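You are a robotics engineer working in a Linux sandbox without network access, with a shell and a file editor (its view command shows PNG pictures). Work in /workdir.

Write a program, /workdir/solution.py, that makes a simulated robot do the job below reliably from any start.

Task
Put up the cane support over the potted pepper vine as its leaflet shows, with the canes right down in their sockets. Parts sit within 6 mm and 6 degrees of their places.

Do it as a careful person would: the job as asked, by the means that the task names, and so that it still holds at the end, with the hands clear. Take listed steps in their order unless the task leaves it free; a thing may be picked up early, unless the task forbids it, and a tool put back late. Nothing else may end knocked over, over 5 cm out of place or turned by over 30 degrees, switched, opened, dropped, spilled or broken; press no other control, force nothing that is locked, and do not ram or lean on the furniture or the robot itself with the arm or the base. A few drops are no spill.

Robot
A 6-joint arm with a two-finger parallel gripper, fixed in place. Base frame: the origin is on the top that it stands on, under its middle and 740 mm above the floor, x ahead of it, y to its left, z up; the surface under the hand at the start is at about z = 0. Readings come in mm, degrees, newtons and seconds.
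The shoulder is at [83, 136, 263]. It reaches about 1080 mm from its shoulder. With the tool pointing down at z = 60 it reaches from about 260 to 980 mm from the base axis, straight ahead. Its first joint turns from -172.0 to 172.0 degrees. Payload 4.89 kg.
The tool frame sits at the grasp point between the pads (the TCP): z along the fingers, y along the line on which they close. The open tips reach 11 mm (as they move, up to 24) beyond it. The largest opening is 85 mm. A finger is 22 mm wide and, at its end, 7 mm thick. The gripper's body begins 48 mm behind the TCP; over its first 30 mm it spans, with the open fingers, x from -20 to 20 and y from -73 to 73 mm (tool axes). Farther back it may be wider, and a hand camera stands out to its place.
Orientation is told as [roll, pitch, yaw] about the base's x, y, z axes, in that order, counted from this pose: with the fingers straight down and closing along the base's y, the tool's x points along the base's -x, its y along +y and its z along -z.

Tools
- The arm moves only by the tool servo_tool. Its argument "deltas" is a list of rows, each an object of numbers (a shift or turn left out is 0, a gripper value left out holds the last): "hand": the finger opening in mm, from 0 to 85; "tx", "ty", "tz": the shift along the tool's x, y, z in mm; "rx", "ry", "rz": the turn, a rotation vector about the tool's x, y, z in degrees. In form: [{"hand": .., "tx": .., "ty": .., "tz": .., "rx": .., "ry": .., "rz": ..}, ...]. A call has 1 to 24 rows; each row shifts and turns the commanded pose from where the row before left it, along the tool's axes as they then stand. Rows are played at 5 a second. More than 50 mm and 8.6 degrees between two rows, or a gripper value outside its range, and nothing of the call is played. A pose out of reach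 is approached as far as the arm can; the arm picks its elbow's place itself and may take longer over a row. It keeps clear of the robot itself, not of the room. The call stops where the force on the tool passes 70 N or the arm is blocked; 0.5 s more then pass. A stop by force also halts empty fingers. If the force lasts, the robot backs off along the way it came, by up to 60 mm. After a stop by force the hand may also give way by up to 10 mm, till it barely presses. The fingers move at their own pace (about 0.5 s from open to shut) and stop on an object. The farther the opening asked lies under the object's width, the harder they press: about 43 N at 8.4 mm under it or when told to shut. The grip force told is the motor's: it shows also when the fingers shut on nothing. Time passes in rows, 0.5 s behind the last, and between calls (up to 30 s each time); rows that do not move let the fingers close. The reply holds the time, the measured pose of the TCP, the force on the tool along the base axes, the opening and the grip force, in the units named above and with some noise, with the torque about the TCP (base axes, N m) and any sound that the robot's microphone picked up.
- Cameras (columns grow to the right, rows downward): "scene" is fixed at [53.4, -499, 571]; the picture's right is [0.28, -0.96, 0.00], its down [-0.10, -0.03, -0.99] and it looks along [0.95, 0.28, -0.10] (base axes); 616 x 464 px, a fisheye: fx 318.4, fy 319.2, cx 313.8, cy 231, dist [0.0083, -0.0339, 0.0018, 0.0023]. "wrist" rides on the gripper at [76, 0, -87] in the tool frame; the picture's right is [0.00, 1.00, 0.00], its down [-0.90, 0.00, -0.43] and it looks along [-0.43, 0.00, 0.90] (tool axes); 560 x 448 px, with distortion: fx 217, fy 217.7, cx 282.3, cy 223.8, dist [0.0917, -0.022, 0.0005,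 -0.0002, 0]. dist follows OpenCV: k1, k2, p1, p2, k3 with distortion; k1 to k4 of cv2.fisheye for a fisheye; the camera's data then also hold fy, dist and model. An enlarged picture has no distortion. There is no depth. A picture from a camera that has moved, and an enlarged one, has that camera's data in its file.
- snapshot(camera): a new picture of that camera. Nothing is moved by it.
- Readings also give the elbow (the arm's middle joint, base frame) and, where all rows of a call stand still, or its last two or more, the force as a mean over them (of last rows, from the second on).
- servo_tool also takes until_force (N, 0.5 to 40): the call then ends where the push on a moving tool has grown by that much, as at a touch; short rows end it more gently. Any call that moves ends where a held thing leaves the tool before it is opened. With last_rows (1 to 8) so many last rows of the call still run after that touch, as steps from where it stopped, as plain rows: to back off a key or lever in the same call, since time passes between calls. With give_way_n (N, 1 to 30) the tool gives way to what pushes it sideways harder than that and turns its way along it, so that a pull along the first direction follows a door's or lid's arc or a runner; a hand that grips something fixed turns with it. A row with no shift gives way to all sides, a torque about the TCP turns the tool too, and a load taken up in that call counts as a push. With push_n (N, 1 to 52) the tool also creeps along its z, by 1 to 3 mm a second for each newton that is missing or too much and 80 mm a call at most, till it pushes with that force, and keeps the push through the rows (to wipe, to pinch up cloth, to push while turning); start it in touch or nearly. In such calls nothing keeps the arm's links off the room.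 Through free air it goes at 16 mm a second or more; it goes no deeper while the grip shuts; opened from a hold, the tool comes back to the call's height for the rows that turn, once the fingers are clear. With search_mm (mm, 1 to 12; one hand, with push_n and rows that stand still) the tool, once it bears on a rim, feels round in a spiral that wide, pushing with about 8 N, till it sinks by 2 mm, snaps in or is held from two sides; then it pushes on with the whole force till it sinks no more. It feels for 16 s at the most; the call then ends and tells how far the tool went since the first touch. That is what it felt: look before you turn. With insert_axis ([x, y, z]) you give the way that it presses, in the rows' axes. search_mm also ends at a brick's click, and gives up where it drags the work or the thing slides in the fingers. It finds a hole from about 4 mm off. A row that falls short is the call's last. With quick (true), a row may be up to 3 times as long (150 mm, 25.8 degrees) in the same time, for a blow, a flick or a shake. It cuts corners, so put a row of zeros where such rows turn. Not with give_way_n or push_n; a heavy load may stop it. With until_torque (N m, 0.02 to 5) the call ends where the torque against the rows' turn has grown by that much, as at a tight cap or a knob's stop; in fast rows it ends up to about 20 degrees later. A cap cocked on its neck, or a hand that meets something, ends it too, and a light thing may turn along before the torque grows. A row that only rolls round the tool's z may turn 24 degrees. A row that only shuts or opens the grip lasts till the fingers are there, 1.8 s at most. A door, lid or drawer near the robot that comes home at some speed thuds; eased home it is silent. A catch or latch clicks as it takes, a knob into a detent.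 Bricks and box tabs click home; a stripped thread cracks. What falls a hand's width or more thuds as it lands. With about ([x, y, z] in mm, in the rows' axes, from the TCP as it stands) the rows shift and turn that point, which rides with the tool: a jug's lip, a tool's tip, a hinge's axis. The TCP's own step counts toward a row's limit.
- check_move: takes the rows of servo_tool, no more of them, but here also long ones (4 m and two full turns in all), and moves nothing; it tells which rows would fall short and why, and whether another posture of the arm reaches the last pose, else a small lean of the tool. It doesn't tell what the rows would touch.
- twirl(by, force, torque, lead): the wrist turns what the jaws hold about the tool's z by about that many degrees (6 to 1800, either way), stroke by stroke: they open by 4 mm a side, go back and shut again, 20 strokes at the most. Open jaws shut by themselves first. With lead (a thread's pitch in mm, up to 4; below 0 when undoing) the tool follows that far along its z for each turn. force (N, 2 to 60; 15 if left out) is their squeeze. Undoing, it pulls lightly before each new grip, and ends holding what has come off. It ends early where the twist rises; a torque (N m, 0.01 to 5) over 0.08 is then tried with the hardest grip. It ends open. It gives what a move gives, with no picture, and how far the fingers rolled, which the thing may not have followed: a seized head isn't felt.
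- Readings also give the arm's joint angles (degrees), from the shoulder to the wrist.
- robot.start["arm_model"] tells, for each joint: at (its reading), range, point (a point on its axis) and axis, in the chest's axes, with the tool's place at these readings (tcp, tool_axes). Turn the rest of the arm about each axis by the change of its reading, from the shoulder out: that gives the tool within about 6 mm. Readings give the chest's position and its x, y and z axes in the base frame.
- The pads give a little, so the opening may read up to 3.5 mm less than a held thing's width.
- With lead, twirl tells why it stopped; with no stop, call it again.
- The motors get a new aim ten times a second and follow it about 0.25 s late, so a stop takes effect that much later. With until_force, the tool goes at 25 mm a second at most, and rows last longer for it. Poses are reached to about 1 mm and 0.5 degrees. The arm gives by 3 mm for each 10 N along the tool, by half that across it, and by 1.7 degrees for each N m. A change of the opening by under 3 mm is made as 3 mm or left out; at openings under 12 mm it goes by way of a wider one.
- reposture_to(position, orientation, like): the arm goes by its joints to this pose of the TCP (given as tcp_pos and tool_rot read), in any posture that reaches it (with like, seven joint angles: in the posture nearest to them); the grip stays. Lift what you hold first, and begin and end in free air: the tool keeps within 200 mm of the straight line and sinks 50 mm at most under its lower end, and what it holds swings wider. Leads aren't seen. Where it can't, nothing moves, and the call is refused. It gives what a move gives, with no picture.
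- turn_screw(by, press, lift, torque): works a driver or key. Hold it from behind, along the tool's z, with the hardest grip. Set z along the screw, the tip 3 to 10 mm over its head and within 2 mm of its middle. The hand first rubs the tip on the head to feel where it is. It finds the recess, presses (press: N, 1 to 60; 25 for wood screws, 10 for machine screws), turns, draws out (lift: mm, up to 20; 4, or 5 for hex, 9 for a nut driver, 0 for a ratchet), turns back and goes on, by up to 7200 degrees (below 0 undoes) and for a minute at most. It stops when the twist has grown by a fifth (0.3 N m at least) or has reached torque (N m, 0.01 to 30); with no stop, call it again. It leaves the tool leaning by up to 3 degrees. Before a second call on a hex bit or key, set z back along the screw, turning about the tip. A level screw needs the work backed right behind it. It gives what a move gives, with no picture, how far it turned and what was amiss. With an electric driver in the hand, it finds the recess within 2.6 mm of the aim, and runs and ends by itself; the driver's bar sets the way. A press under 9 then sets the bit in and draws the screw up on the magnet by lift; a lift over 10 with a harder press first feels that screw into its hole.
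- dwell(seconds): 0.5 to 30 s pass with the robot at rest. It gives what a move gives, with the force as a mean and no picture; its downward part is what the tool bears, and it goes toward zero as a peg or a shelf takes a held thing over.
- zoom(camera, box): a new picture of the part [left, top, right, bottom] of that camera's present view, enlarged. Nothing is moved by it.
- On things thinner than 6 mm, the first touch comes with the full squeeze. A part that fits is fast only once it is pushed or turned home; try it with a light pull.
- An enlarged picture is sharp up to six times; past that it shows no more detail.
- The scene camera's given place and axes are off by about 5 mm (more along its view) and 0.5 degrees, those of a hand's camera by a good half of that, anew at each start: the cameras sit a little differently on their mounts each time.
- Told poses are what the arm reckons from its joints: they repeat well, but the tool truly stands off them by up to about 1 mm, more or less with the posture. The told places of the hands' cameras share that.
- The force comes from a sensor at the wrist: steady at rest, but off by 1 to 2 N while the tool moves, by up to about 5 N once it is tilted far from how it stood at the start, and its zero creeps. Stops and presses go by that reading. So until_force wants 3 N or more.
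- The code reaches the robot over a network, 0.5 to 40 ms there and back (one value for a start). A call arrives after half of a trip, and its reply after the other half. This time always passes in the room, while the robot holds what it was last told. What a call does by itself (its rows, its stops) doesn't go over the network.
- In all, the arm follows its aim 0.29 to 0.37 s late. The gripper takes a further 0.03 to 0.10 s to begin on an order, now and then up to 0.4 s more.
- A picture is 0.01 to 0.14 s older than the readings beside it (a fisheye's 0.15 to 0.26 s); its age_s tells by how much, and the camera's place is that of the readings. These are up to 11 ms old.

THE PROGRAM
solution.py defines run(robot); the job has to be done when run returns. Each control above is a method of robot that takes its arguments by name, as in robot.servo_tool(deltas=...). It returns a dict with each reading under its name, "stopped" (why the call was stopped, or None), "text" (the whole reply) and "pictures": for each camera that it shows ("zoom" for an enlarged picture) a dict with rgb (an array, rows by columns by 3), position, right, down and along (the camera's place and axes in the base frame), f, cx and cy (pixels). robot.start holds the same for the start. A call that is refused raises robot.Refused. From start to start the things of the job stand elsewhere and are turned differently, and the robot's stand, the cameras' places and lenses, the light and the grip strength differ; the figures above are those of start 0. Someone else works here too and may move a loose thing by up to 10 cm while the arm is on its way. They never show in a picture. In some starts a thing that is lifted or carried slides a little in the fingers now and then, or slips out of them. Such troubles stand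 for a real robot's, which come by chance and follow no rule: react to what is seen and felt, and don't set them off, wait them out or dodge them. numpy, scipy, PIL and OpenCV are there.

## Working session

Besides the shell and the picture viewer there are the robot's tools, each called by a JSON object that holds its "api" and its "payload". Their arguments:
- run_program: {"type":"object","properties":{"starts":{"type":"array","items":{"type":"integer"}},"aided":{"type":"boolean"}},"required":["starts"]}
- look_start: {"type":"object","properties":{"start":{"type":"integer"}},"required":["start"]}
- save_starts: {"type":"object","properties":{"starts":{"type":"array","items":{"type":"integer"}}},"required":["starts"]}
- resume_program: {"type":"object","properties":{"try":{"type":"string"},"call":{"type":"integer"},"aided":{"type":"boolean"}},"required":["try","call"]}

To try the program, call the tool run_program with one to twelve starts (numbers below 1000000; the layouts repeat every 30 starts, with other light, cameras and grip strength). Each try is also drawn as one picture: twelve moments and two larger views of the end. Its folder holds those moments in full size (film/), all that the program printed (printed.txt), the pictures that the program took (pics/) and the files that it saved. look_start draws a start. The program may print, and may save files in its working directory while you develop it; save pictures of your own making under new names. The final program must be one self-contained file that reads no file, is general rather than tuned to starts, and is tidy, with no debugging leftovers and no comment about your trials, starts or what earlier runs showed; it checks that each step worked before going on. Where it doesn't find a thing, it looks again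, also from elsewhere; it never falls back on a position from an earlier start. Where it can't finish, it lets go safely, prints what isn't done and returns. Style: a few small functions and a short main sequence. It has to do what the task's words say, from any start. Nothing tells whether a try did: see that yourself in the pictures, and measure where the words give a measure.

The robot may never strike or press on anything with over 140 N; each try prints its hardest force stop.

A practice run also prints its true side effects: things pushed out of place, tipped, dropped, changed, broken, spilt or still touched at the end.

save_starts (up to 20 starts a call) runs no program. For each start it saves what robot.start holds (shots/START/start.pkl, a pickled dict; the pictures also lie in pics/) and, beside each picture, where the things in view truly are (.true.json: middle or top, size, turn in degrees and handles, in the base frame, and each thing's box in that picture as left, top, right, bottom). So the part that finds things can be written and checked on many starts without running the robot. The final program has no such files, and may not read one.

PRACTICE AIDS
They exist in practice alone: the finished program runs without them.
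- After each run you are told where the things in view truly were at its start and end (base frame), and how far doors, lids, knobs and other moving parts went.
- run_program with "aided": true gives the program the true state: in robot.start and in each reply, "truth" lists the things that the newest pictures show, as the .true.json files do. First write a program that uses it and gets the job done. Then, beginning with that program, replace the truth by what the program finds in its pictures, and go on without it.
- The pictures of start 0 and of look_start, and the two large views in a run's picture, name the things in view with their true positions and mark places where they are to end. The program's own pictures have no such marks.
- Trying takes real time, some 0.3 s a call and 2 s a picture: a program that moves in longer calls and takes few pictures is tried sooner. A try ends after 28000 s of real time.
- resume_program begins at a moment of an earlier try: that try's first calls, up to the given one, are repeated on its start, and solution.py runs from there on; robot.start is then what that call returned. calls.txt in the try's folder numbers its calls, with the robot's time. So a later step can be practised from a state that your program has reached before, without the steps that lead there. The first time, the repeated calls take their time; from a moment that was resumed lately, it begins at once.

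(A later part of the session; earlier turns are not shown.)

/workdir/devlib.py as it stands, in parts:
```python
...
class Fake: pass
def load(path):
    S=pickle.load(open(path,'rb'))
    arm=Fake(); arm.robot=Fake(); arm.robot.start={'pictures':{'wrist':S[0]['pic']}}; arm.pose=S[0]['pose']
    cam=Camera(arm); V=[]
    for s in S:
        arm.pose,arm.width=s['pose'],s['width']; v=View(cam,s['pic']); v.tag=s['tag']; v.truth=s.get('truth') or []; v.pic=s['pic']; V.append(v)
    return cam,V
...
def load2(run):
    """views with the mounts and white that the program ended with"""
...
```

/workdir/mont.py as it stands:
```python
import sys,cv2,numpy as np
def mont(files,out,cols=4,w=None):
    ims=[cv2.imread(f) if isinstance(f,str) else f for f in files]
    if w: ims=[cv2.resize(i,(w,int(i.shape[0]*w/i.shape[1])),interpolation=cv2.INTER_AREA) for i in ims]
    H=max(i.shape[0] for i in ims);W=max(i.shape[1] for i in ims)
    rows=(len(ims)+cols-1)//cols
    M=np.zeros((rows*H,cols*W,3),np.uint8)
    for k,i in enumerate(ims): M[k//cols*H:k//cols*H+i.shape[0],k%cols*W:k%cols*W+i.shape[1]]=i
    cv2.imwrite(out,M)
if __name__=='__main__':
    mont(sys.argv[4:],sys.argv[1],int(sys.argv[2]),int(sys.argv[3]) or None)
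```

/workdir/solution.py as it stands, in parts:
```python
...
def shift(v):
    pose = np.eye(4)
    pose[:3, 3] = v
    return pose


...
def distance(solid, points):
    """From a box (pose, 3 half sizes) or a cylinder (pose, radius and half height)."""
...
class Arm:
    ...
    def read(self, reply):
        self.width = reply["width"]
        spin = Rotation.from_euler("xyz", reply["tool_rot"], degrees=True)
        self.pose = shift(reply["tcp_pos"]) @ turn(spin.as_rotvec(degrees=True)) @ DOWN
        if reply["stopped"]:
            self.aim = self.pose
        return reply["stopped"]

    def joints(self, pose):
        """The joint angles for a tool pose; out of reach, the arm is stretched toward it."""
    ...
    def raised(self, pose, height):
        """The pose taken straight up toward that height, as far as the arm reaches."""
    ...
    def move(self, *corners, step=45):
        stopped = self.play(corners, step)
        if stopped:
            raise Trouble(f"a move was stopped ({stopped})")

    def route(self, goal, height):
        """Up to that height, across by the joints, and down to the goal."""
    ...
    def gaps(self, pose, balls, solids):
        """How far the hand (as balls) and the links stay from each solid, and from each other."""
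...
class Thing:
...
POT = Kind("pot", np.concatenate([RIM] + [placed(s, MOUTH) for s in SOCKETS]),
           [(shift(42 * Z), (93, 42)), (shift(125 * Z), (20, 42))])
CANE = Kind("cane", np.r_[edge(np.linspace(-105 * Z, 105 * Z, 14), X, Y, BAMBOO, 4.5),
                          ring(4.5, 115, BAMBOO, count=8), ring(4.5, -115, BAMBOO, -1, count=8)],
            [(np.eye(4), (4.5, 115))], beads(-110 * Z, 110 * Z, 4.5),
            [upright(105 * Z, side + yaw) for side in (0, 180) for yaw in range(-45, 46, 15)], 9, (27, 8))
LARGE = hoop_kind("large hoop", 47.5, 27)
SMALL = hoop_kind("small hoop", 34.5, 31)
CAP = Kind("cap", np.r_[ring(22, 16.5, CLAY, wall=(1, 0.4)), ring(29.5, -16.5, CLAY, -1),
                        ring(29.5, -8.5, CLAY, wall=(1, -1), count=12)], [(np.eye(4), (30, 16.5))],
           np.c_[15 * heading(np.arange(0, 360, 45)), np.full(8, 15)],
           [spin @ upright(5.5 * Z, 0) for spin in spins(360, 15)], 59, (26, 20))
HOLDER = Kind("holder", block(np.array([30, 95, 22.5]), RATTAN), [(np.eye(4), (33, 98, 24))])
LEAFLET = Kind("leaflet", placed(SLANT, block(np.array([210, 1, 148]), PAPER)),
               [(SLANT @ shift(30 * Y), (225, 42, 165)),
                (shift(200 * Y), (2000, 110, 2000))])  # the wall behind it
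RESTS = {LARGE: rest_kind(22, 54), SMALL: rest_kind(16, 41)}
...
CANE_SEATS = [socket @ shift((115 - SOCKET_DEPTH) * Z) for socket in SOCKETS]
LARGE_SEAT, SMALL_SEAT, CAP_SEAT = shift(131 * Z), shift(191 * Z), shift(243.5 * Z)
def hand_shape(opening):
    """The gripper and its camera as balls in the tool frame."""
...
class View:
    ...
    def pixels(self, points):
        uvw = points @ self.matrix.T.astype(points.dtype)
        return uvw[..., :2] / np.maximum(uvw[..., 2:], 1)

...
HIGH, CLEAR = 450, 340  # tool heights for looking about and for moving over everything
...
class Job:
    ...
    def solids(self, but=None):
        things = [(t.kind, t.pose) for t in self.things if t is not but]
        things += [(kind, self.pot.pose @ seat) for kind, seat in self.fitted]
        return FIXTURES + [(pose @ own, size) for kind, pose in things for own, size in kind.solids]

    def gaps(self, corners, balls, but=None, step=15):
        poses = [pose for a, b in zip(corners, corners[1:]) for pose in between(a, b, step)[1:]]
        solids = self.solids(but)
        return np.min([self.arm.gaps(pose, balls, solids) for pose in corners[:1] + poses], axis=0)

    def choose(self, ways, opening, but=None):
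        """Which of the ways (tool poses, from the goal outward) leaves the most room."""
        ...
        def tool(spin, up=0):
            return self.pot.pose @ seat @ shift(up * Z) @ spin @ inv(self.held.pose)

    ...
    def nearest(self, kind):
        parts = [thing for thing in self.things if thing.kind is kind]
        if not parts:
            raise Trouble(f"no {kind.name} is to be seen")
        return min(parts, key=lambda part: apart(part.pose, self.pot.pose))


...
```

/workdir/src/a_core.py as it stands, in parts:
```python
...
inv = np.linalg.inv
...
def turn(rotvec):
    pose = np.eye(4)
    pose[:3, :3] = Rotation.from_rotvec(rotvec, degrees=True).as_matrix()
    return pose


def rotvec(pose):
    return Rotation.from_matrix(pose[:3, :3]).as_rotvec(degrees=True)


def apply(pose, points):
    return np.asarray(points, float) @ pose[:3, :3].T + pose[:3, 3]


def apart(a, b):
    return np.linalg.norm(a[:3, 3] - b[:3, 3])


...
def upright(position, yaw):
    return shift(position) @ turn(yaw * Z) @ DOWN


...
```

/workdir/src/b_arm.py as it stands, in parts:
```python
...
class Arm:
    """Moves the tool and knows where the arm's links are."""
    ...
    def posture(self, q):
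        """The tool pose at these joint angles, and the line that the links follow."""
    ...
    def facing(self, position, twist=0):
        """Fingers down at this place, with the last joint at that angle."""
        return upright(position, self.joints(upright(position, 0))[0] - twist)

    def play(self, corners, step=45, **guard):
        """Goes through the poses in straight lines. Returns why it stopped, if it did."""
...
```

View /workdir/pics/m1.png

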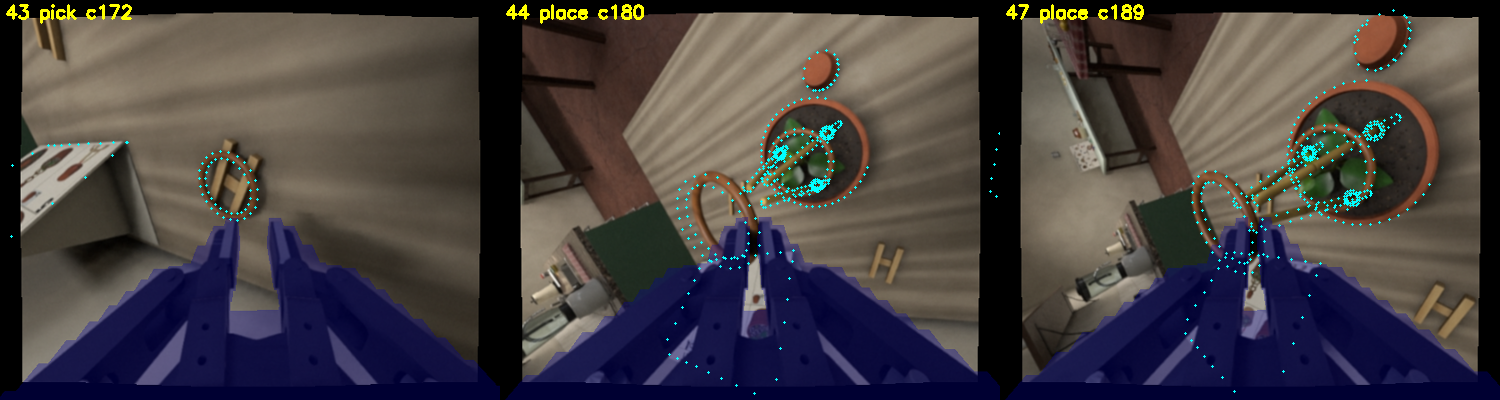

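```bash
cd /workdir && python3 - <<'E'
import pickle,glob
S=pickle.load(open('runs/027_start151/shots.pkl','rb'))
s=S[29]
body='''
def run(robot):
    np.set_printoptions(precision=1, suppress=True, linewidth=150)
    job=Job(robot); arm=job.arm
    K={k.name:k for k in (POT,CANE,LARGE,SMALL,CAP,HOLDER,LEAFLET)}
    job.things=[Thing(K[n],np.array(p)) for n,p in %r if n in K]; job.pot=job.things[0]
    job.fitted=[(CANE,s) for s in CANE_SEATS]
    part=job.nearest(LARGE); kind=LARGE
    ways = [[part.pose @ grip, part.pose @ grip @ shift(-70 * Z)] for grip in kind.grips]
    grip = kind.grips[job.choose(ways, 22, part)]
    r=arm.route(arm.raised(part.pose@grip@shift(-70*Z),CLEAR),CLEAR)
    for p in r[::3]: print(p[:3,3],arm.joints(p), min(arm.gaps(p,hand_shape(85),job.solids())))
    f=robot.servo_tool
    class R:
        def servo_tool(s,**k):
            print(robot.check_move(deltas=k['deltas'])['text'][:900])
            rep=f(**k); print(rep['text'][:900], rep['stopped'], list(rep)); return rep
    arm.robot=R()
    arm.move(*r)
'''%[(n,p.round(2).tolist()) for n,p in s['things']]
open('solution.py','w').write(''.join(open(f).read() for f in sorted(glob.glob('src/*.py')))+body)
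E
```

```text
(no output)
```

{"api": "resume_program", "payload": {"try": "027_start151", "call": 114, "aided": true}}

```text
start 151: the program crashed; ended at 174 s after 0 calls; force stops 0; side effects: none; picture: runs/028_start151/film.png
truly, at the start (base frame, mm): pepper vine pot middle [329.0, -287.0, 84.0], turned -179.0 degrees; bamboo cane middle [609.0, -123.0, 120.0], turned 178.0 degrees; bamboo cane middle [607.0, -188.0, 120.0], turned 178.0 degrees; bamboo cane middle [604.0, -253.0, 120.0], turned 178.0 degrees; large rattan hoop middle [148.0, -274.0, 16.0], turned -151.0 degrees; small rattan hoop middle [354.0, -478.0, 16.0], turned 151.0 degrees; clay cane cap middle [378.0, -74.0, 17.0], turned -138.0 degrees; cane holder middle [607.0, -188.0, 23.0], turned 178.0 degrees
truly, at the end (base frame, mm): pepper vine pot middle [329.0, -287.0, 84.0], turned -179.0 degrees; bamboo cane middle [330.0, -325.0, 142.0], turned -144.0 degrees; bamboo cane middle [297.0, -268.0, 142.0], turned -137.0 degrees; bamboo cane middle [361.0, -267.0, 142.0], turned 12.0 degrees; large rattan hoop middle [148.0, -274.0, 16.0], turned -151.0 degrees; small rattan hoop middle [354.0, -478.0, 16.0], turned 151.0 degrees; clay cane cap middle [378.0, -74.0, 17.0], turned -138.0 degrees; large hoop rest middle [148.0, -274.0, 6.0], turned -151.0 degrees; small hoop rest middle [354.0, -478.0, 6.0], turned 151.0 degrees; cane holder middle [607.0, -188.0, 23.0], turned 178.0 degrees; pepper vine support leaflet middle [50.0, -530.0, 133.0], turned 177.0 degrees
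Traceback (most recent call last):
  File "solution.py", line 745, in run
    job=Job(robot); arm=job.arm
  File "solution.py", line 512, in __init__
    self.camera = Camera(self.arm)
                  ~~~~~~^^^^^^^^^^
  File "solution.py", line 343, in __init__
    told = arm.robot.start["pictures"]["wrist"]
           ~~~~~~~~~~~~~~~~~~~~~~~~~~~^^^^^^^^^
KeyError: 'wrist'
```

```bash
cd /workdir && sed -i 's/^    job=Job(robot); arm=job.arm/    Camera.__init__=lambda s,a:None; job=Job(robot); arm=job.arm/' solution.py && tail -18 solution.py | head -4 | cut -c1-150
```

```text
def run(robot):
    np.set_printoptions(precision=1, suppress=True, linewidth=150)
    Camera.__init__=lambda s,a:None; job=Job(robot); arm=job.arm
    K={k.name:k for k in (POT,CANE,LARGE,SMALL,CAP,HOLDER,LEAFLET)}
```

{"api": "resume_program", "payload": {"try": "027_start151", "call": 114, "aided": true}}

```text
start 151: the program ran to its end; ended at 178 s after 2 calls; force stops 0; side effects: none; picture: runs/029_start151/film.png
truly, at the start (base frame, mm): pepper vine pot middle [329.0, -287.0, 84.0], turned -179.0 degrees; bamboo cane middle [609.0, -123.0, 120.0], turned 178.0 degrees; bamboo cane middle [607.0, -188.0, 120.0], turned 178.0 degrees; bamboo cane middle [604.0, -253.0, 120.0], turned 178.0 degrees; large rattan hoop middle [148.0, -274.0, 16.0], turned -151.0 degrees; small rattan hoop middle [354.0, -478.0, 16.0], turned 151.0 degrees; clay cane cap middle [378.0, -74.0, 17.0], turned -138.0 degrees; cane holder middle [607.0, -188.0, 23.0], turned 178.0 degrees
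truly, at the end (base frame, mm): pepper vine pot middle [329.0, -287.0, 84.0], turned -179.0 degrees; bamboo cane middle [330.0, -325.0, 142.0], turned -144.0 degrees; bamboo cane middle [297.0, -268.0, 142.0], turned -137.0 degrees; bamboo cane middle [361.0, -267.0, 142.0], turned 12.0 degrees; large rattan hoop middle [148.0, -274.0, 16.0], turned -151.0 degrees; small rattan hoop middle [354.0, -478.0, 16.0], turned 151.0 degrees; clay cane cap middle [378.0, -74.0, 17.0], turned -138.0 degrees; pepper vine support leaflet middle [50.0, -530.0, 133.0], turned 177.0 degrees; large hoop rest middle [148.0, -274.0, 6.0], turned -151.0 degrees; small hoop rest middle [354.0, -478.0, 6.0], turned 151.0 degrees
[ 329.4 -286.1  342. ] [ -62.6  -20.2  125.7  117.3   96.2 -129.4] 11.0
[ 276.4 -323.   334. ] [ -72.6  -13.9  118.5  103.6   95.7 -119.3] 11.0
[ 218.4 -346.6  333.1] [ -82.6   -7.6  111.3   89.9   95.1 -109.1] 11.0
[ 158.7 -358.8  340. ] [-92.6  -1.3 104.1  76.2  94.6 -99. ] 11.0
every row is in reach
t: 178.5
tcp_pos: [158.3, -359.4, 339.9]
tool_rot: [26.9, -0.2, 7.7]
ft_force: [0.1, -1.5, -0.3]
wrist_torque: [0.19, 0.04, -0.01]
width: 85.2
grip_force: 0.0
joint angles: [-92.7, -1.3, 0.0, 104.2, 76.3, 94.5, -99.4]
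elbow: [67.0, 9.1, 688.0]
joints allow a turn about the tool's z of: [270.0, -70.0]
chest position: [0.0, 0.0, 263.0]
chest axes: [[1.0, -0.0001, 0.0], [0.0001, 1.0, 0.0], [0.0, 0.0, 1.0]] None ['stopped', 'text', 't', 'tcp_pos', 'tool_rot', 'ft_force', 'wrist_torque', 'width', 'grip_force', 'joint angles', 'elbow', "joints allow a turn about the tool's z of", 'chest position', 'chest axes', 'truth', 'pictures']
```

```bash
cd /workdir && python3 - <<'E'
import pickle,re
S=pickle.load(open('runs/027_start151/shots.pkl','rb'))
s=S[29]; th=s['things']
out=[]
for i,(n,p) in enumerate(th):
    if n=='rest': n='rest '+th[i-1][0]
    out.append((n,p.round(3).tolist()))
t=open('solution.py').read()
t=re.sub(r"for n,p in \[\('pot.*\] if n in K", "for n,p in %r if n in K"%out, t)
t=t.replace("HOLDER,LEAFLET)}\n","HOLDER,LEAFLET)}; K['rest large hoop']=RESTS[LARGE]; K['rest small hoop']=RESTS[SMALL]\n")
open('solution.py','w').write(t)
E
```

```text
(no output)
```

{"api": "resume_program", "payload": {"try": "027_start151", "call": 114, "aided": true}}

```text
start 151: the program ran to its end; ended at 179 s after 2 calls; force stops 0; side effects: none; picture: runs/030_start151/film.png
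truly, at the start (base frame, mm): pepper vine pot middle [329.0, -287.0, 84.0], turned -179.0 degrees; bamboo cane middle [609.0, -123.0, 120.0], turned 178.0 degrees; bamboo cane middle [607.0, -188.0, 120.0], turned 178.0 degrees; bamboo cane middle [604.0, -253.0, 120.0], turned 178.0 degrees; large rattan hoop middle [148.0, -274.0, 16.0], turned -151.0 degrees; small rattan hoop middle [354.0, -478.0, 16.0], turned 151.0 degrees; clay cane cap middle [378.0, -74.0, 17.0], turned -138.0 degrees; cane holder middle [607.0, -188.0, 23.0], turned 178.0 degrees
truly, at the end (base frame, mm): pepper vine pot middle [329.0, -287.0, 84.0], turned -179.0 degrees; bamboo cane middle [330.0, -325.0, 142.0], turned -144.0 degrees; bamboo cane middle [297.0, -268.0, 142.0], turned -137.0 degrees; bamboo cane middle [361.0, -267.0, 142.0], turned 12.0 degrees; large rattan hoop middle [148.0, -274.0, 16.0], turned -151.0 degrees; small rattan hoop middle [354.0, -478.0, 16.0], turned 151.0 degrees; clay cane cap middle [378.0, -74.0, 17.0], turned -138.0 degrees; pepper vine support leaflet middle [50.0, -530.0, 133.0], turned 177.0 degrees; large hoop rest middle [148.0, -274.0, 6.0], turned -151.0 degrees; small hoop rest middle [354.0, -478.0, 6.0], turned 151.0 degrees
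[ 329.4 -286.1  342. ] [ -62.6  -20.2  125.7  117.3   96.2 -129.4] 11.0
[ 281.8 -308.4  333.4] [ -72.7  -19.6  124.3  110.4   93.2 -118.8] 11.0
[ 234.5 -321.9  328. ] [ -82.9  -19.   122.9  103.6   90.2 -108.2] 11.0
[ 189.  -327.8  325.9] [-93.  -18.3 121.5  96.8  87.2 -97.6] 11.0
[ 146.5 -327.7  327.2] [-103.1  -17.7  120.1   90.    84.2  -87. ] 11.0
[ 107.6 -323.3  332. ] [-113.2  -17.1  118.7   83.2   81.2  -76.4] 11.0
[  72. -316.  340.] [-123.3  -16.4  117.3   76.3   78.2  -65.8] 11.0
would fall short: row 15, 16, 17, 18, 19 (row 15: the arm would meet the robot's body; short by 13.0 mm and 7.0 degrees; no clear posture reaches the last pose from here; it does with the tool turned by [6.0, 28.0, 10.0] degrees about the base axes)
t: 179.1
tcp_pos: [134.8, -326.8, 328.3]
tool_rot: [14.9, -5.1, -23.4]
ft_force: [-0.3, -0.8, -0.4]
wrist_torque: [0.12, -0.06, 0.02]
width: 85.2
grip_force: 0.0
joint angles: [-106.1, -17.5, 0.0, 119.7, 87.9, 83.2, -84.2]
elbow: [102.0, 121.1, 668.0]
out of reach, approached as far as the arm can: row 15 (row 15: the arm would meet the robot's body; short by 13.0 mm and 7.0 degrees)
joints allow a turn about the tool's z of: [250.0, -90.0]
chest position: [0.0, 0.0, 263.0]
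chest axes: [[1.0, 0.0, 0.0], [0.0, 1.0, 0.0], [0.0, 0.0, 1.0]] None ['stopped', 'text', 't', 'tcp_pos', 'tool_rot', 'ft_force', 'wrist_torque', 'width', 'grip_force', 'joint angles', 'elbow', 'out of reach, approached as far as the arm can', "joints allow a turn about the tool's z of", 'chest position', 'chest axes', 'truth', 'pictures']
```

```bash
cd /workdir && python3 - <<'E'
from devlib import *
import json,os
np.set_printoptions(precision=0,suppress=True)
for s in sorted(int(x) for x in os.listdir('shots'))[:30]:
    d=pickle.load(open(f'shots/{s}/start.pkl','rb'))
    print(s,np.array(d['pictures']['scene']['position']),np.round(d['pictures']['scene']['along'],2).tolist(),end=' | ')
d=pickle.load(open(f'shots/1/start.pkl','rb'))
R=Fake(); R.start=d; a=Arm(R)
print(); print(np.array(a.posture([-106.1, -17.5, 119.7, 87.9, 83.2, -84.2])[1]))
E
ls runs/030_start151/pics runs/027_start151/pics | head
```

```text
0 [  53. -499.  571.] [0.95, 0.28, -0.1] | 1 [ 398. -499.  728.] [-0.49, 0.28, -0.83] | 2 [ 220. -500.  728.] [-0.04, 0.04, -1.0] | 3 [403. 648. 730.] [0.71, -0.42, -0.56] | 4 [223. 499. 730.] [0.8, -0.24, -0.55] | 5 [  52. -501.  729.] [0.51, -0.38, -0.78] | 6 [ 402. -497.  571.] [0.45, 0.87, -0.21] | 7 [ 399. -648.  728.] [-0.3, 0.5, -0.81] | 8 [  52. -498.  569.] [0.47, 0.68, -0.56] | 9 [ 222. -651.  728.] [0.48, -0.26, -0.84] | 10 [ 400. -497.  730.] [0.02, 0.89, -0.45] | 11 [ 222. -500.  729.] [0.71, 0.1, -0.7] | 12 [ 401. -500.  568.] [0.39, -0.08, -0.92] | 13 [403. 499. 570.] [0.88, -0.41, -0.24] | 14 [ 219. -499.  728.] [-0.26, 0.2, -0.94] | 15 [223. 499. 729.] [0.8, -0.24, -0.55] | 16 [403. 498. 730.] [0.76, -0.47, -0.45] | 17 [  52. -499.  569.] [0.58, 0.17, -0.79] | 18 [ 220. -498.  729.] [0.12, 0.6, -0.79] | 19 [ 398. -499.  728.] [-0.45, 0.29, -0.84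] | 20 [ 400. -497.  729.] [-0.05, 0.8, -0.6] | 21 [ 399. -648.  729.] [-0.34, 0.54, -0.77] | 22 [223. 499. 730.] [0.84, -0.29, -0.46] | 23 [402. 498. 569.] [0.57, -0.51, -0.64] | 24 [ 401. -647.  570.] [0.28, 0.81, -0.52] | 25 [ 402. -502.  729.] [0.46, -0.49, -0.74] | 26 [  53. -498.  571.] [0.82, 0.57, -0.08] | 27 [223. 648. 572.] [0.76, -0.58, 0.29] | 28 [  53. -499.  571.] [0.93, 0.35, -0.09] | 29 [223. 650. 729.] [0.77, -0.12, -0.62] | 
[[  60.    0.  173.]
 [  60.    0.  263.]
 [ 193.  -38.  263.]
 [ 228.   85.  668.]
 [ 102.  121.  668.]
 [  -4. -247.  586.]
 [ 118. -282.  586.]
 [  91. -375.  561.]]
runs/027_start151/pics:
000_scene.json
000_scene.png
000_wrist.json
000_wrist.png
003_wrist.json
003_wrist.png
007_wrist.json
007_wrist.png
013_wrist.jsonls: cannot access 'runs/030_start151/pics': No such file or directory
```

View /workdir/runs/030_start151/film.png

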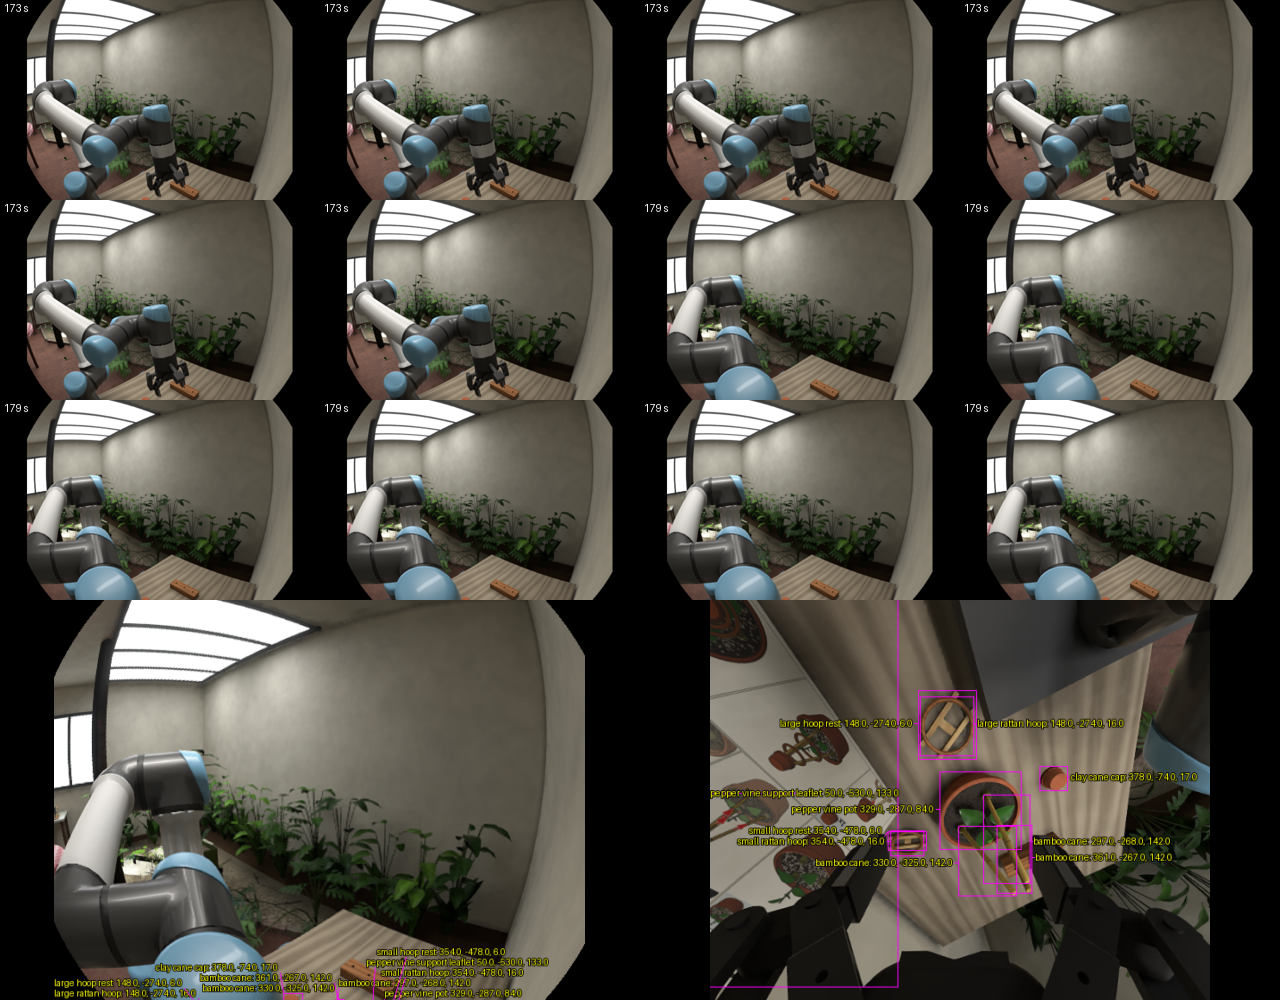

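```bash
cd /workdir && cat src/a_core.py src/b_arm.py > solution.py && cat >> solution.py <<'E'
def run(robot):
    import re
    np.set_printoptions(precision=0, suppress=True, linewidth=150)
    arm=Arm(robot); cam=np.array(robot.start['pictures']['scene']['position']); print('cam',cam, robot.start['pictures']['scene']['along'])
    def chk(p):
        d=inv(arm.pose)@p
        t=robot.check_move(deltas=[dict(zip(("tx","ty","tz","rx","ry","rz"),np.r_[d[:3,3],rotvec(d)].tolist()))])['text']
        return '.' if 'every row' in t else 'B' if "robot's body" in t else 'r' if 'reach' in t else '?'
    for z in (100,250,400,500):
        print('tcp z',z)
        for dy in range(-150,201,70):
            print('%5d'%(cam[1]+dy),' '.join(chk(arm.facing(np.array([cam[0]+dx,cam[1]+dy,z]),0)) for dx in range(-210,211,70)))
    print(np.array(arm.posture(arm.joints(arm.facing(np.array([cam[0],cam[1],250]),0)))[1]))
E
```

```text
(no output)
```

{"api": "run_program", "payload": {"starts": [12], "aided": true}}

```text
start 12: the program ran to its end; ended at 1 s after 168 calls; force stops 0; side effects: none; picture: runs/031_start12/film.png
truly, at the start (base frame, mm): pepper vine pot middle [475.0, -335.0, 84.0], turned 176.0 degrees; bamboo cane middle [749.0, -316.0, 120.0], turned -159.0 degrees; bamboo cane middle [772.0, -376.0, 120.0], turned -159.0 degrees; bamboo cane middle [795.0, -437.0, 120.0], turned -159.0 degrees; large rattan hoop middle [265.0, -282.0, 16.0], turned -172.0 degrees; small rattan hoop middle [622.0, -513.0, 16.0], turned -174.0 degrees; clay cane cap middle [559.0, -127.0, 17.0], turned -97.0 degrees; pepper vine support leaflet middle [189.0, -577.0, 133.0], turned 178.0 degrees; large hoop rest middle [265.0, -282.0, 6.0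], turned -172.0 degrees
truly, at the end (base frame, mm): pepper vine pot middle [475.0, -335.0, 84.0], turned 176.0 degrees; bamboo cane middle [749.0, -316.0, 120.0], turned -159.0 degrees; bamboo cane middle [772.0, -376.0, 120.0], turned -159.0 degrees; bamboo cane middle [795.0, -437.0, 120.0], turned -159.0 degrees; large rattan hoop middle [265.0, -282.0, 16.0], turned -172.0 degrees; small rattan hoop middle [622.0, -513.0, 16.0], turned -174.0 degrees; clay cane cap middle [559.0, -127.0, 17.0], turned -97.0 degrees; pepper vine support leaflet middle [189.0, -577.0, 133.0], turned 178.0 degrees; large hoop rest middle [265.0, -282.0, 6.0], turned -172.0 degrees
cam [ 401. -500.  568.] [ 0. -0. -1.]
tcp z 100
 -650 . . . . . . .
 -580 . . . . . . .
 -510 . . . . . . .
 -440 . . . . . . .
 -370 . . . . . . .
 -300 . . . . . . .
tcp z 250
 -650 . . . . . . .
 -580 . . . . . . .
 -510 . . . . . . .
 -440 . . . . . . .
 -370 . . . . . . .
 -300 . . . . . . .
tcp z 400
 -650 . . . . . . r
 -580 . . . . . . .
 -510 . . . . . . .
 -440 . . . . . . .
 -370 . . . . . . .
 -300 . . . . . . .
tcp z 500
 -650 . . . . . r r
 -580 . . . . . . r
 -510 . . . . . . .
 -440 . . . . . . .
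 -370 . . . . . . .
 -300 . . . . . . .
[[  60.    0.  173.]
 [  60.    0.  263.]
 [ 189.   51.  263.]
 [ 239.  -79.  665.]
 [ 117. -127.  665.]
 [ 246. -454.  492.]
 [ 365. -407.  492.]
 [ 401. -500.  492.]]
```

```bash
cd /workdir && cat src/a_core.py src/b_arm.py > solution.py && cat >> solution.py <<'E'
def run(robot):
    import pickle
    np.set_printoptions(precision=0, suppress=True, linewidth=150)
    arm=Arm(robot); print('cam',robot.start['pictures']['scene']['position'])
    out=[]
    def chk(q):
        p=arm.posture(q)[0]
        start=arm.joints(arm.pose); way=[arm.pose]+[arm.posture(x)[0] for x in np.linspace(start,q,6)[1:]]
        rows=[dict(zip(("tx","ty","tz","rx","ry","rz"),np.r_[(inv(a)@b)[:3,3],rotvec(inv(a)@b)].tolist())) for a,b in zip(way,way[1:])]
        t=robot.check_move(deltas=rows)['text']
        out.append((q,t))
        return 'every row' in t
    for q2,q3 in ((-30,130),(-17,120),(-17,90),(0,110),(0,80),(20,90),(20,60),(40,60)):
        res=[]
        for far in (-168,168):
            a,b=0,far
            if chk([b,q2,q3,q2+q3,90,0]): res.append('free'); continue
            for _ in range(7):
                m=(a+b)/2
                if chk([m,q2,q3,q2+q3,90,0]): a=m
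                else: b=m
            res.append((round(a),np.array(arm.posture([a,q2,q3,q2+q3,90,0])[1])[[4,5]].round().tolist()))
        print(q2,q3,res)
    pickle.dump(out,open('probe.pkl','wb'))
E
python3 - <<'E'
import cv2,glob
import sys; sys.path.insert(0,'/workdir')
from devlib import *
ims=[]
for r in ('027_start151','027_start156','024_start147'):
    cam,V=load2(r)
    best=max(V[1:15],key=lambda v: -np.linalg.norm(v.pixels(apply(inv(v.tool@cam.mount),[-30,-100,150]))-[280,150]) if v.f<300 else -1e9)
    ims.append(np.clip(255*(np.nan_to_num(best.rgb)[...,::-1]/255)**.6,0,255).astype(np.uint8))
mont(ims,'pics/m1.png',3,500)
E
```

```text
(no output)
```

{"api": "run_program", "payload": {"starts": [151,27], "aided": true}}

```text
start 151: the program ran to its end; ended at 2 s after 79 calls; force stops 0; side effects: none; picture: runs/032_start151/film.png
truly, at the start (base frame, mm): pepper vine pot middle [329.0, -287.0, 84.0], turned -179.0 degrees; bamboo cane middle [609.0, -123.0, 120.0], turned 178.0 degrees; bamboo cane middle [607.0, -188.0, 120.0], turned 178.0 degrees; bamboo cane middle [604.0, -253.0, 120.0], turned 178.0 degrees; large rattan hoop middle [148.0, -274.0, 16.0], turned -151.0 degrees; small rattan hoop middle [354.0, -478.0, 16.0], turned 151.0 degrees; clay cane cap middle [378.0, -74.0, 17.0], turned -138.0 degrees; cane holder middle [607.0, -188.0, 23.0], turned 178.0 degrees
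truly, at the end (base frame, mm): pepper vine pot middle [329.0, -287.0, 84.0], turned -179.0 degrees; bamboo cane middle [609.0, -123.0, 120.0], turned 178.0 degrees; bamboo cane middle [607.0, -188.0, 120.0], turned 178.0 degrees; bamboo cane middle [604.0, -253.0, 120.0], turned 178.0 degrees; large rattan hoop middle [148.0, -274.0, 16.0], turned -151.0 degrees; small rattan hoop middle [354.0, -478.0, 16.0], turned 151.0 degrees; clay cane cap middle [378.0, -74.0, 17.0], turned -138.0 degrees; cane holder middle [607.0, -188.0, 23.0], turned 178.0 degrees
cam [  53. -498.  731.]
-30 130 [(-110, [[140.0, 197.0, 631.0], [6.0, -165.0, 563.0]]), (30, [[-127.0, -101.0, 631.0], [206.0, 93.0, 563.0]])]
-17 120 [(-106, [[102.0, 117.0, 669.0], [-6.0, -249.0, 581.0]]), 'free']
-17 90 [(-106, [[102.0, 117.0, 669.0], [-4.0, -242.0, 784.0]]), 'free']
0 110 [(-114, [[66.0, -3.0, 688.0], [-85.0, -339.0, 554.0]]), 'free']
0 80 [(-114, [[66.0, -3.0, 688.0], [-92.0, -355.0, 756.0]]), 'free']
20 90 [(-108, [[23.0, -141.0, 662.0], [-89.0, -492.0, 528.0]]), 'free']
20 60 [(-108, [[23.0, -141.0, 662.0], [-94.0, -509.0, 731.0]]), 'free']
40 60 [(-116, [[-51.0, -250.0, 589.0], [-218.0, -598.0, 521.0]]), 'free']

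start 27: the program ran to its end; ended at 3 s after 93 calls; force stops 0; side effects: none; picture: runs/032_start27/film.png
truly, at the start (base frame, mm): pepper vine pot middle [475.0, -241.0, 84.0], turned 176.0 degrees; bamboo cane middle [755.0, -171.0, 120.0], turned -174.0 degrees; bamboo cane middle [762.0, -235.0, 120.0], turned -174.0 degrees; bamboo cane middle [768.0, -300.0, 120.0], turned -174.0 degrees; large rattan hoop middle [276.0, -270.0, 16.0], turned -173.0 degrees; small rattan hoop middle [639.0, -304.0, 16.0], turned -167.0 degrees; clay cane cap middle [630.0, -83.0, 17.0], turned -21.0 degrees; large hoop rest middle [276.0, -270.0, 6.0], turned -173.0 degrees; small hoop rest middle [639.0, -304.0, 6.0], turned -167.0 degrees; pepper vine support leaflet middle [200.0, -487.0, 133.0], turned 180.0 degrees; cane holder middle [762.0, -235.0, 23.0], turned -174.0 degrees
truly, at the end (base frame, mm): pepper vine pot middle [475.0, -241.0, 84.0], turned 176.0 degrees; bamboo cane middle [755.0, -171.0, 120.0], turned -174.0 degrees; bamboo cane middle [762.0, -235.0, 120.0], turned -174.0 degrees; bamboo cane middle [768.0, -300.0, 120.0], turned -174.0 degrees; large rattan hoop middle [276.0, -270.0, 16.0], turned -173.0 degrees; small rattan hoop middle [639.0, -304.0, 16.0], turned -167.0 degrees; clay cane cap middle [630.0, -83.0, 17.0], turned -21.0 degrees; large hoop rest middle [276.0, -270.0, 6.0], turned -173.0 degrees; small hoop rest middle [639.0, -304.0, 6.0], turned -167.0 degrees; pepper vine support leaflet middle [200.0, -487.0, 133.0], turned 180.0 degrees; cane holder middle [762.0, -235.0, 23.0], turned -174.0 degrees
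cam [223. 648. 572.]
-30 130 [(-110, [[140.0, 197.0, 631.0], [6.0, -165.0, 563.0]]), (30, [[-127.0, -101.0, 631.0], [206.0, 93.0, 563.0]])]
-17 120 [(-105, [[99.0, 118.0, 669.0], [0.0, -251.0, 581.0]]), (46, [[-31.0, -85.0, 669.0], [234.0, 190.0, 581.0]])]
-17 90 [(-106, [[102.0, 117.0, 669.0], [-4.0, -243.0, 784.0]]), (46, [[-31.0, -85.0, 669.0], [229.0, 185.0, 784.0]])]
0 110 [(-114, [[66.0, -3.0, 688.0], [-85.0, -339.0, 554.0]]), 'free']
0 80 [(-114, [[66.0, -3.0, 688.0], [-92.0, -355.0, 756.0]]), 'free']
20 90 [(-108, [[23.0, -141.0, 662.0], [-89.0, -492.0, 528.0]]), 'free']
20 60 [(-108, [[23.0, -141.0, 662.0], [-94.0, -509.0, 730.0]]), 'free']
40 60 [(-116, [[-51.0, -250.0, 588.0], [-218.0, -598.0, 520.0]]), 'free']
```

View /workdir/pics/m1.png

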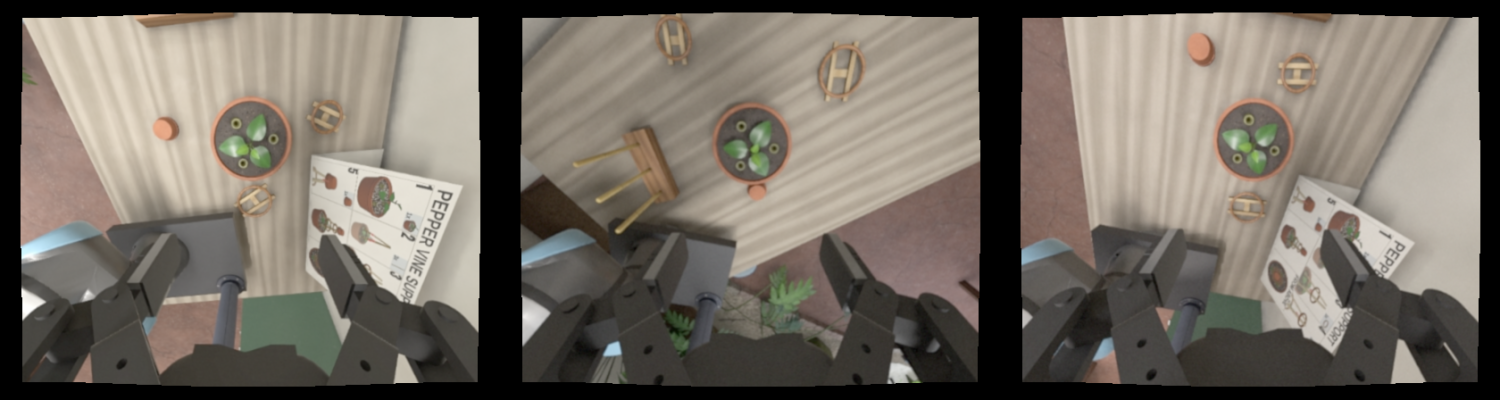

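```bash
cd /workdir && python3 - <<'E'
from devlib import *
np.set_printoptions(precision=0,suppress=True)
for r,px in (('027_start151',(231,282)),('027_start156',(209,298)),('024_start147',(190,303))):
    cam,V=load2(r)
    v=max(V[1:15],key=lambda v: -np.linalg.norm(v.pixels(apply(inv(v.tool@cam.mount),[-30,-100,150]))-[280,150]) if v.f<300 else -1e9)
    P=v.tool@cam.mount; d=P[:3,:3]@inv(v.matrix)@[px[0]*1.12,px[1]*1.12,1]
    print(r,[P[:3,3]+d*(z-P[2,3])/d[2] for z in (100,110)], 'radius', 9*1.12/217*np.linalg.norm((110-P[2,3])/d[2]))
# fit from the probe: where do the links stop
R=Fake(); R.start=pickle.load(open('shots/27/start.pkl','rb')); a=Arm(R)
Q=[(-110,-30,130),(30,-30,130),(-105.5,-17,120),(46,-17,120),(-106,-17,90),(-114,0,110),(-114,0,80),(-108,20,90),(-108,20,60),(-116,40,60)]
for c in ((-70,-170),(-80,-170),(-70,-180),(-60,-170),(-80,-180),(-90,-180)):
    out=[]
    for q in Q:
        l=a.posture([*q,q[1]+q[2],90,0])[1]; pts=np.concatenate([np.linspace(p,n,50) for p,n in zip(l,l[1:])])
        out.append(np.hypot(*(pts[:,:2]-c).T).min())
    print(c,np.array(out))
E
cat src/a_core.py src/b_arm.py src/c_model.py > solution.py && cat >> solution.py <<'E'
def run(robot):
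    np.set_printoptions(precision=1, suppress=True, linewidth=150)
    arm=Arm(robot)
    def tr(name):
        rep=robot.dwell(seconds=.5); arm.read(rep); arm.aim=arm.pose
        return [t for t in rep['truth'] if t['name']==name][0]
    arm.move(*arm.route(arm.facing(np.array([380,-400,450.]),0),450)); robot.snapshot(camera='wrist')
    for name,R in (('small rattan hoop',34.5),('large rattan hoop',47.5)):
        for lean,depth,op in ((23,17,22),(36,18,19),(40,18.5,18),(45,19,17)):
            t=tr(name); c=np.array(t['centre']); c[2]=15.5; yaw=tr(name.replace('rattan hoop','hoop rest'))['yaw']
            def G(c,lean): return shift(c)@turn((yaw+180)*Z)@shift(R*X)@turn(lean*Y)@upright(depth*Z,90)
            g=G(c,lean)
            arm.move(*arm.route(g@shift(-40*Z),250)); arm.grip(op)
            s=arm.play([g],4,until_force=5); d=apart(arm.pose,g)
            arm.grip(0); out=[]
            def rec():
                t=tr(name); p=apply(inv(arm.pose),t['centre']); out.append('%s t%d w%.1f'%(p.round(0),t['tilt'],arm.width)); return p
            rec(); arm.move(shift(60*Z)@arm.aim,step=15); rec()
            a=arm.aim; arm.move(shift([0,0,150])@a,shift([100,100,150])@a,shift([0,0,150])@a,a); rec()
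            robot.dwell(seconds=10); p=rec()
            ang=np.degrees(np.arctan2(p[2]-depth,abs(p[1])))
            print(name[:5],lean,'touch' if s else '',round(d,1),out,'angle %.0f'%ang)
            arm.move(G(c+8*Z,ang)); arm.play([G(c+1*Z,ang)],2,until_force=4); arm.grip(18); arm.move(arm.aim@shift(-40*Z),step=15)
E
```

```text
027_start151 [array([ -79., -172.,  100.]), array([ -68., -175.,  110.])] radius 27.357352302961473
027_start156 [array([ -72., -170.,  100.]), array([ -59., -170.,  110.])] radius 28.847268722105547
024_start147 [array([ -72., -157.,  100.]), array([ -58., -159.,  110.])] radius 29.29699019372094
(-70, -170) [77. 89. 87. 94. 85. 57. 57. 78. 78. 80.]
(-80, -170) [87. 84. 96. 98. 95. 66. 66. 88. 88. 83.]
(-70, -180) [ 79.  98.  84. 103.  82.  53.  53.  75.  75.  71.]
(-60, -170) [67. 94. 77. 90. 75. 47. 47. 69. 69. 79.]
(-80, -180) [ 88.  93.  94. 107.  92.  62.  62.  85.  85.  74.]
(-90, -180) [ 98.  88. 103. 112. 102.  71.  71.  94.  94.  78.]
```

{"api": "run_program", "payload": {"starts": [150], "aided": true}}

```text
start 150: the program crashed; ended at 6 s after 4 calls; force stops 0; side effects: none; picture: runs/033_start150/film.png
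truly, at the start (base frame, mm): pepper vine pot middle [468.0, -354.0, 84.0], turned -180.0 degrees; bamboo cane middle [741.0, -224.0, 120.0], turned -171.0 degrees; bamboo cane middle [751.0, -288.0, 120.0], turned -171.0 degrees; bamboo cane middle [762.0, -352.0, 120.0], turned -171.0 degrees; large rattan hoop middle [288.0, -385.0, 16.0], turned -151.0 degrees; small rattan hoop middle [643.0, -416.0, 16.0], turned 174.0 degrees; clay cane cap middle [572.0, -207.0, 17.0], turned -38.0 degrees; large hoop rest middle [288.0, -385.0, 6.0], turned -151.0 degrees; pepper vine support leaflet middle [214.0, -583.0, 133.0], turned 180.0 degrees; small hoop rest middle [643.0, -416.0, 6.0], turned 174.0 degrees
truly, at the end (base frame, mm): pepper vine pot middle [468.0, -354.0, 84.0], turned -180.0 degrees; bamboo cane middle [741.0, -224.0, 120.0], turned -171.0 degrees; bamboo cane middle [751.0, -288.0, 120.0], turned -171.0 degrees; bamboo cane middle [762.0, -352.0, 120.0], turned -171.0 degrees; large rattan hoop middle [288.0, -385.0, 16.0], turned -151.0 degrees; small rattan hoop middle [643.0, -416.0, 16.0], turned 174.0 degrees; clay cane cap middle [572.0, -207.0, 17.0], turned -38.0 degrees; pepper vine support leaflet middle [214.0, -583.0, 133.0], turned 180.0 degrees
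Traceback (most recent call last):
  File "solution.py", line 343, in run
    t=tr(name); c=np.array(t['centre']); c[2]=15.5; yaw=tr(name.replace('rattan hoop','hoop rest'))['yaw']
                                                        ~~^^^^^^^^^^^^^^^^^^^^^^^^^^^^^^^^^^^^^^^^^
  File "solution.py", line 339, in tr
    return [t for t in rep['truth'] if t['name']==name][0]
           ~~~~~~~~~~~~~~~~~~~~~~~~~~~~~~~~~~~~~~~~~~~~^^^
IndexError: list index out of range
```

```bash
cd /workdir && python3 - <<'E'
s=open('solution.py').read()
s=s.replace("; yaw=tr(name.replace('rattan hoop','hoop rest'))['yaw']","; yaw=174 if R<40 else 180+29")
s=s.replace("turn((yaw+180)*Z)","turn((yaw+180)*Z)")
open('solution.py','w').write(s)
E
cat > t4.py <<'E'
from devlib import *
np.set_printoptions(precision=1,suppress=True,linewidth=170)
# local clearance of the hand at a hoop on its rest, by azimuth
for kind,R in ((SMALL,34.5),(LARGE,47.5)):
  for lean,depth,op in ((23,17,22),(27,17,22),(31,17,22),(36,18,19),(40,18.5,18),(45,19,17)):
    balls=hand_shape(op); out=[]
    for az in range(0,91,15):
        g=shift(15.5*Z)@turn(az*Z)@shift(R*X)@turn(lean*Y)@upright(depth*Z,90)
        out.append(min((distance(s,apply(g@shift(-k*Z),balls[:,:3]))-balls[:,3]).min() for s in RESTS[kind].solids for k in (0,5,10)))
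    tab=(apply(g,balls[:,:3])[:,2]-balls[:,3]).min()
    seat=LARGE_SEAT if R>40 else SMALL_SEAT; best=[]
    b2=hand_shape(18)
    for az in range(0,61,10):
        g=seat@turn(az*Z)@shift(R*X)@turn(lean*Y)@upright(depth*Z,90)
        best.append(min((distance((c,(4.5,115)),apply(shift(k*Z)@g,b2[:,:3]))-b2[:,3]).min() for c in CANE_SEATS for k in (0,10,30)))
    print(kind.name,lean,'rest',np.array(out),'table %.1f'%tab,'canes',np.array(best))
E
python3 t4.py
```

```text
small hoop 23 rest [ 2.6  2.6  2.6  2.6 -4.5 -5.2  0.3] table 3.2 canes [-11.9  -9.3  -6.9  -4.2  -1.7   0.7   3. ]
small hoop 27 rest [ 3.6  3.6  3.6  2.6 -5.  -5.4  0.1] table 2.4 canes [-11.7  -8.   -7.   -3.4   0.2   3.2   5.7]
small hoop 31 rest [ 4.6  4.6  4.6  2.1 -5.6 -5.6  0. ] table 1.6 canes [-11.2  -7.8  -6.9  -3.2   0.4   4.    7.6]
small hoop 36 rest [ 5.7  5.6  5.6  1.  -7.  -6.  -0. ] table 2.3 canes [-11.2  -7.5  -7.   -2.9   1.1   4.7   8.3]
small hoop 40 rest [ 6.8  6.5  6.5  0.4 -7.4 -6.2 -0. ] table 2.4 canes [-9.6 -6.9 -7.  -2.7  1.6  5.3  8.8]
small hoop 45 rest [ 8.   7.4  7.4 -0.2 -6.9 -6.4 -0. ] table 2.4 canes [-7.7 -5.7 -6.5 -2.2  2.1  6.1  9.6]
large hoop 23 rest [ 4.9  3.2  2.6  2.6 -6.2 -5.9  6.1] table 3.2 canes [-11.9  -7.1  -3.1   0.9   4.2   7.3  10.1]
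large hoop 27 rest [ 5.8  4.2  3.6  3.6 -6.8 -6.6  6. ] table 2.4 canes [-12.   -7.1  -3.    2.9   8.8  12.9  16.1]
large hoop 31 rest [ 6.8  5.2  4.6  4.6 -7.4 -7.2  6. ] table 1.6 canes [-11.   -7.2  -2.8   3.    8.8  14.6  20. ]
large hoop 36 rest [ 9.   7.1  5.6  4.2 -8.3 -8.4  6. ] table 2.3 canes [-11.   -7.1  -2.6   3.5   9.3  15.1  20.7]
large hoop 40 rest [10.3  8.3  6.5  3.6 -7.9 -8.2  6. ] table 2.4 canes [-9.4 -7.1 -2.5  3.9  9.8 15.5 21.1]
large hoop 45 rest [11.9  9.8  7.6  3.  -7.4 -7.9  6. ] table 2.4 canes [-7.5 -6.8 -2.1  4.3 10.4 16.1 21.7]
```

{"api": "run_program", "payload": {"starts": [150], "aided": true}}

```text
start 150: the program crashed; ended at 138 s after 69 calls; force stops 1, the hardest at 70 N; side effects: pv pot is still touched; picture: runs/034_start150/film.png
truly, at the start (base frame, mm): pepper vine pot middle [468.0, -354.0, 84.0], turned -180.0 degrees; bamboo cane middle [741.0, -224.0, 120.0], turned -171.0 degrees; bamboo cane middle [751.0, -288.0, 120.0], turned -171.0 degrees; bamboo cane middle [762.0, -352.0, 120.0], turned -171.0 degrees; large rattan hoop middle [288.0, -385.0, 16.0], turned -151.0 degrees; small rattan hoop middle [643.0, -416.0, 16.0], turned 174.0 degrees; clay cane cap middle [572.0, -207.0, 17.0], turned -38.0 degrees; large hoop rest middle [288.0, -385.0, 6.0], turned -151.0 degrees; pepper vine support leaflet middle [214.0, -583.0, 133.0], turned 180.0 degrees; small hoop rest middle [643.0, -416.0, 6.0], turned 174.0 degrees
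truly, at the end (base frame, mm): pepper vine pot middle [468.0, -354.0, 84.0], turned -180.0 degrees; bamboo cane middle [748.0, -211.0, 120.0], turned -158.0 degrees; bamboo cane middle [773.0, -269.0, 120.0], turned -160.0 degrees; bamboo cane middle [799.0, -333.0, 120.0], turned -157.0 degrees; large rattan hoop middle [288.0, -385.0, 16.0], turned -151.0 degrees; small rattan hoop middle [626.0, -412.0, 16.0], turned 174.0 degrees; large hoop rest middle [288.0, -385.0, 6.0], turned -151.0 degrees; pepper vine support leaflet middle [214.0, -583.0, 133.0], turned 180.0 degrees; small hoop rest middle [625.0, -414.0, 6.0], turned 175.0 degrees; cane holder middle [771.0, -271.0, 23.0], turned -159.0 degrees
small 23  1.0 ['[ 0. 32. 29.] t3 w9.2', '[-1. 30. 31.] t1 w9.2', '[-1. 31. 32.] t1 w9.2', '[-1. 31. 32.] t1 w9.2'] angle 26
small 36  0.6 ['[-0. 28. 38.] t2 w9.2', '[-0. 25. 41.] t6 w8.5', '[-1. 24. 41.] t7 w8.5', '[-1. 24. 41.] t7 w8.5'] angle 44
small 40 touch 13.6 ['[-0. 33. 31.] t37 w0.0', '[ -1. -10.  88.] t0 w0.0', '[ -0. -86. 170.] t0 w0.0', '[ -0. -85. 170.] t0 w0.0'] angle 61
small 45  33.1 ['[ 7. -6. 51.] t0 w0.0', '[  7. -47.  95.] t0 w0.0', '[   7. -143.  192.] t0 w0.0', '[   7. -143.  192.] t0 w0.0'] angle 51
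Traceback (most recent call last):
  File "solution.py", line 346, in run
    arm.move(*arm.route(g@shift(-40*Z),250)); arm.grip(op)
    ~~~~~~~~^^^^^^^^^^^^^^^^^^^^^^^^^^^^^^^^
  File "solution.py", line 195, in move
    raise Trouble(f"a move was stopped ({stopped})")
<run_path>.Trouble: a move was stopped (stopped in row 19: the force on the tool passed its limit at 70 N (the readings are from after the stop); the commanded pose is now the measured one)
```

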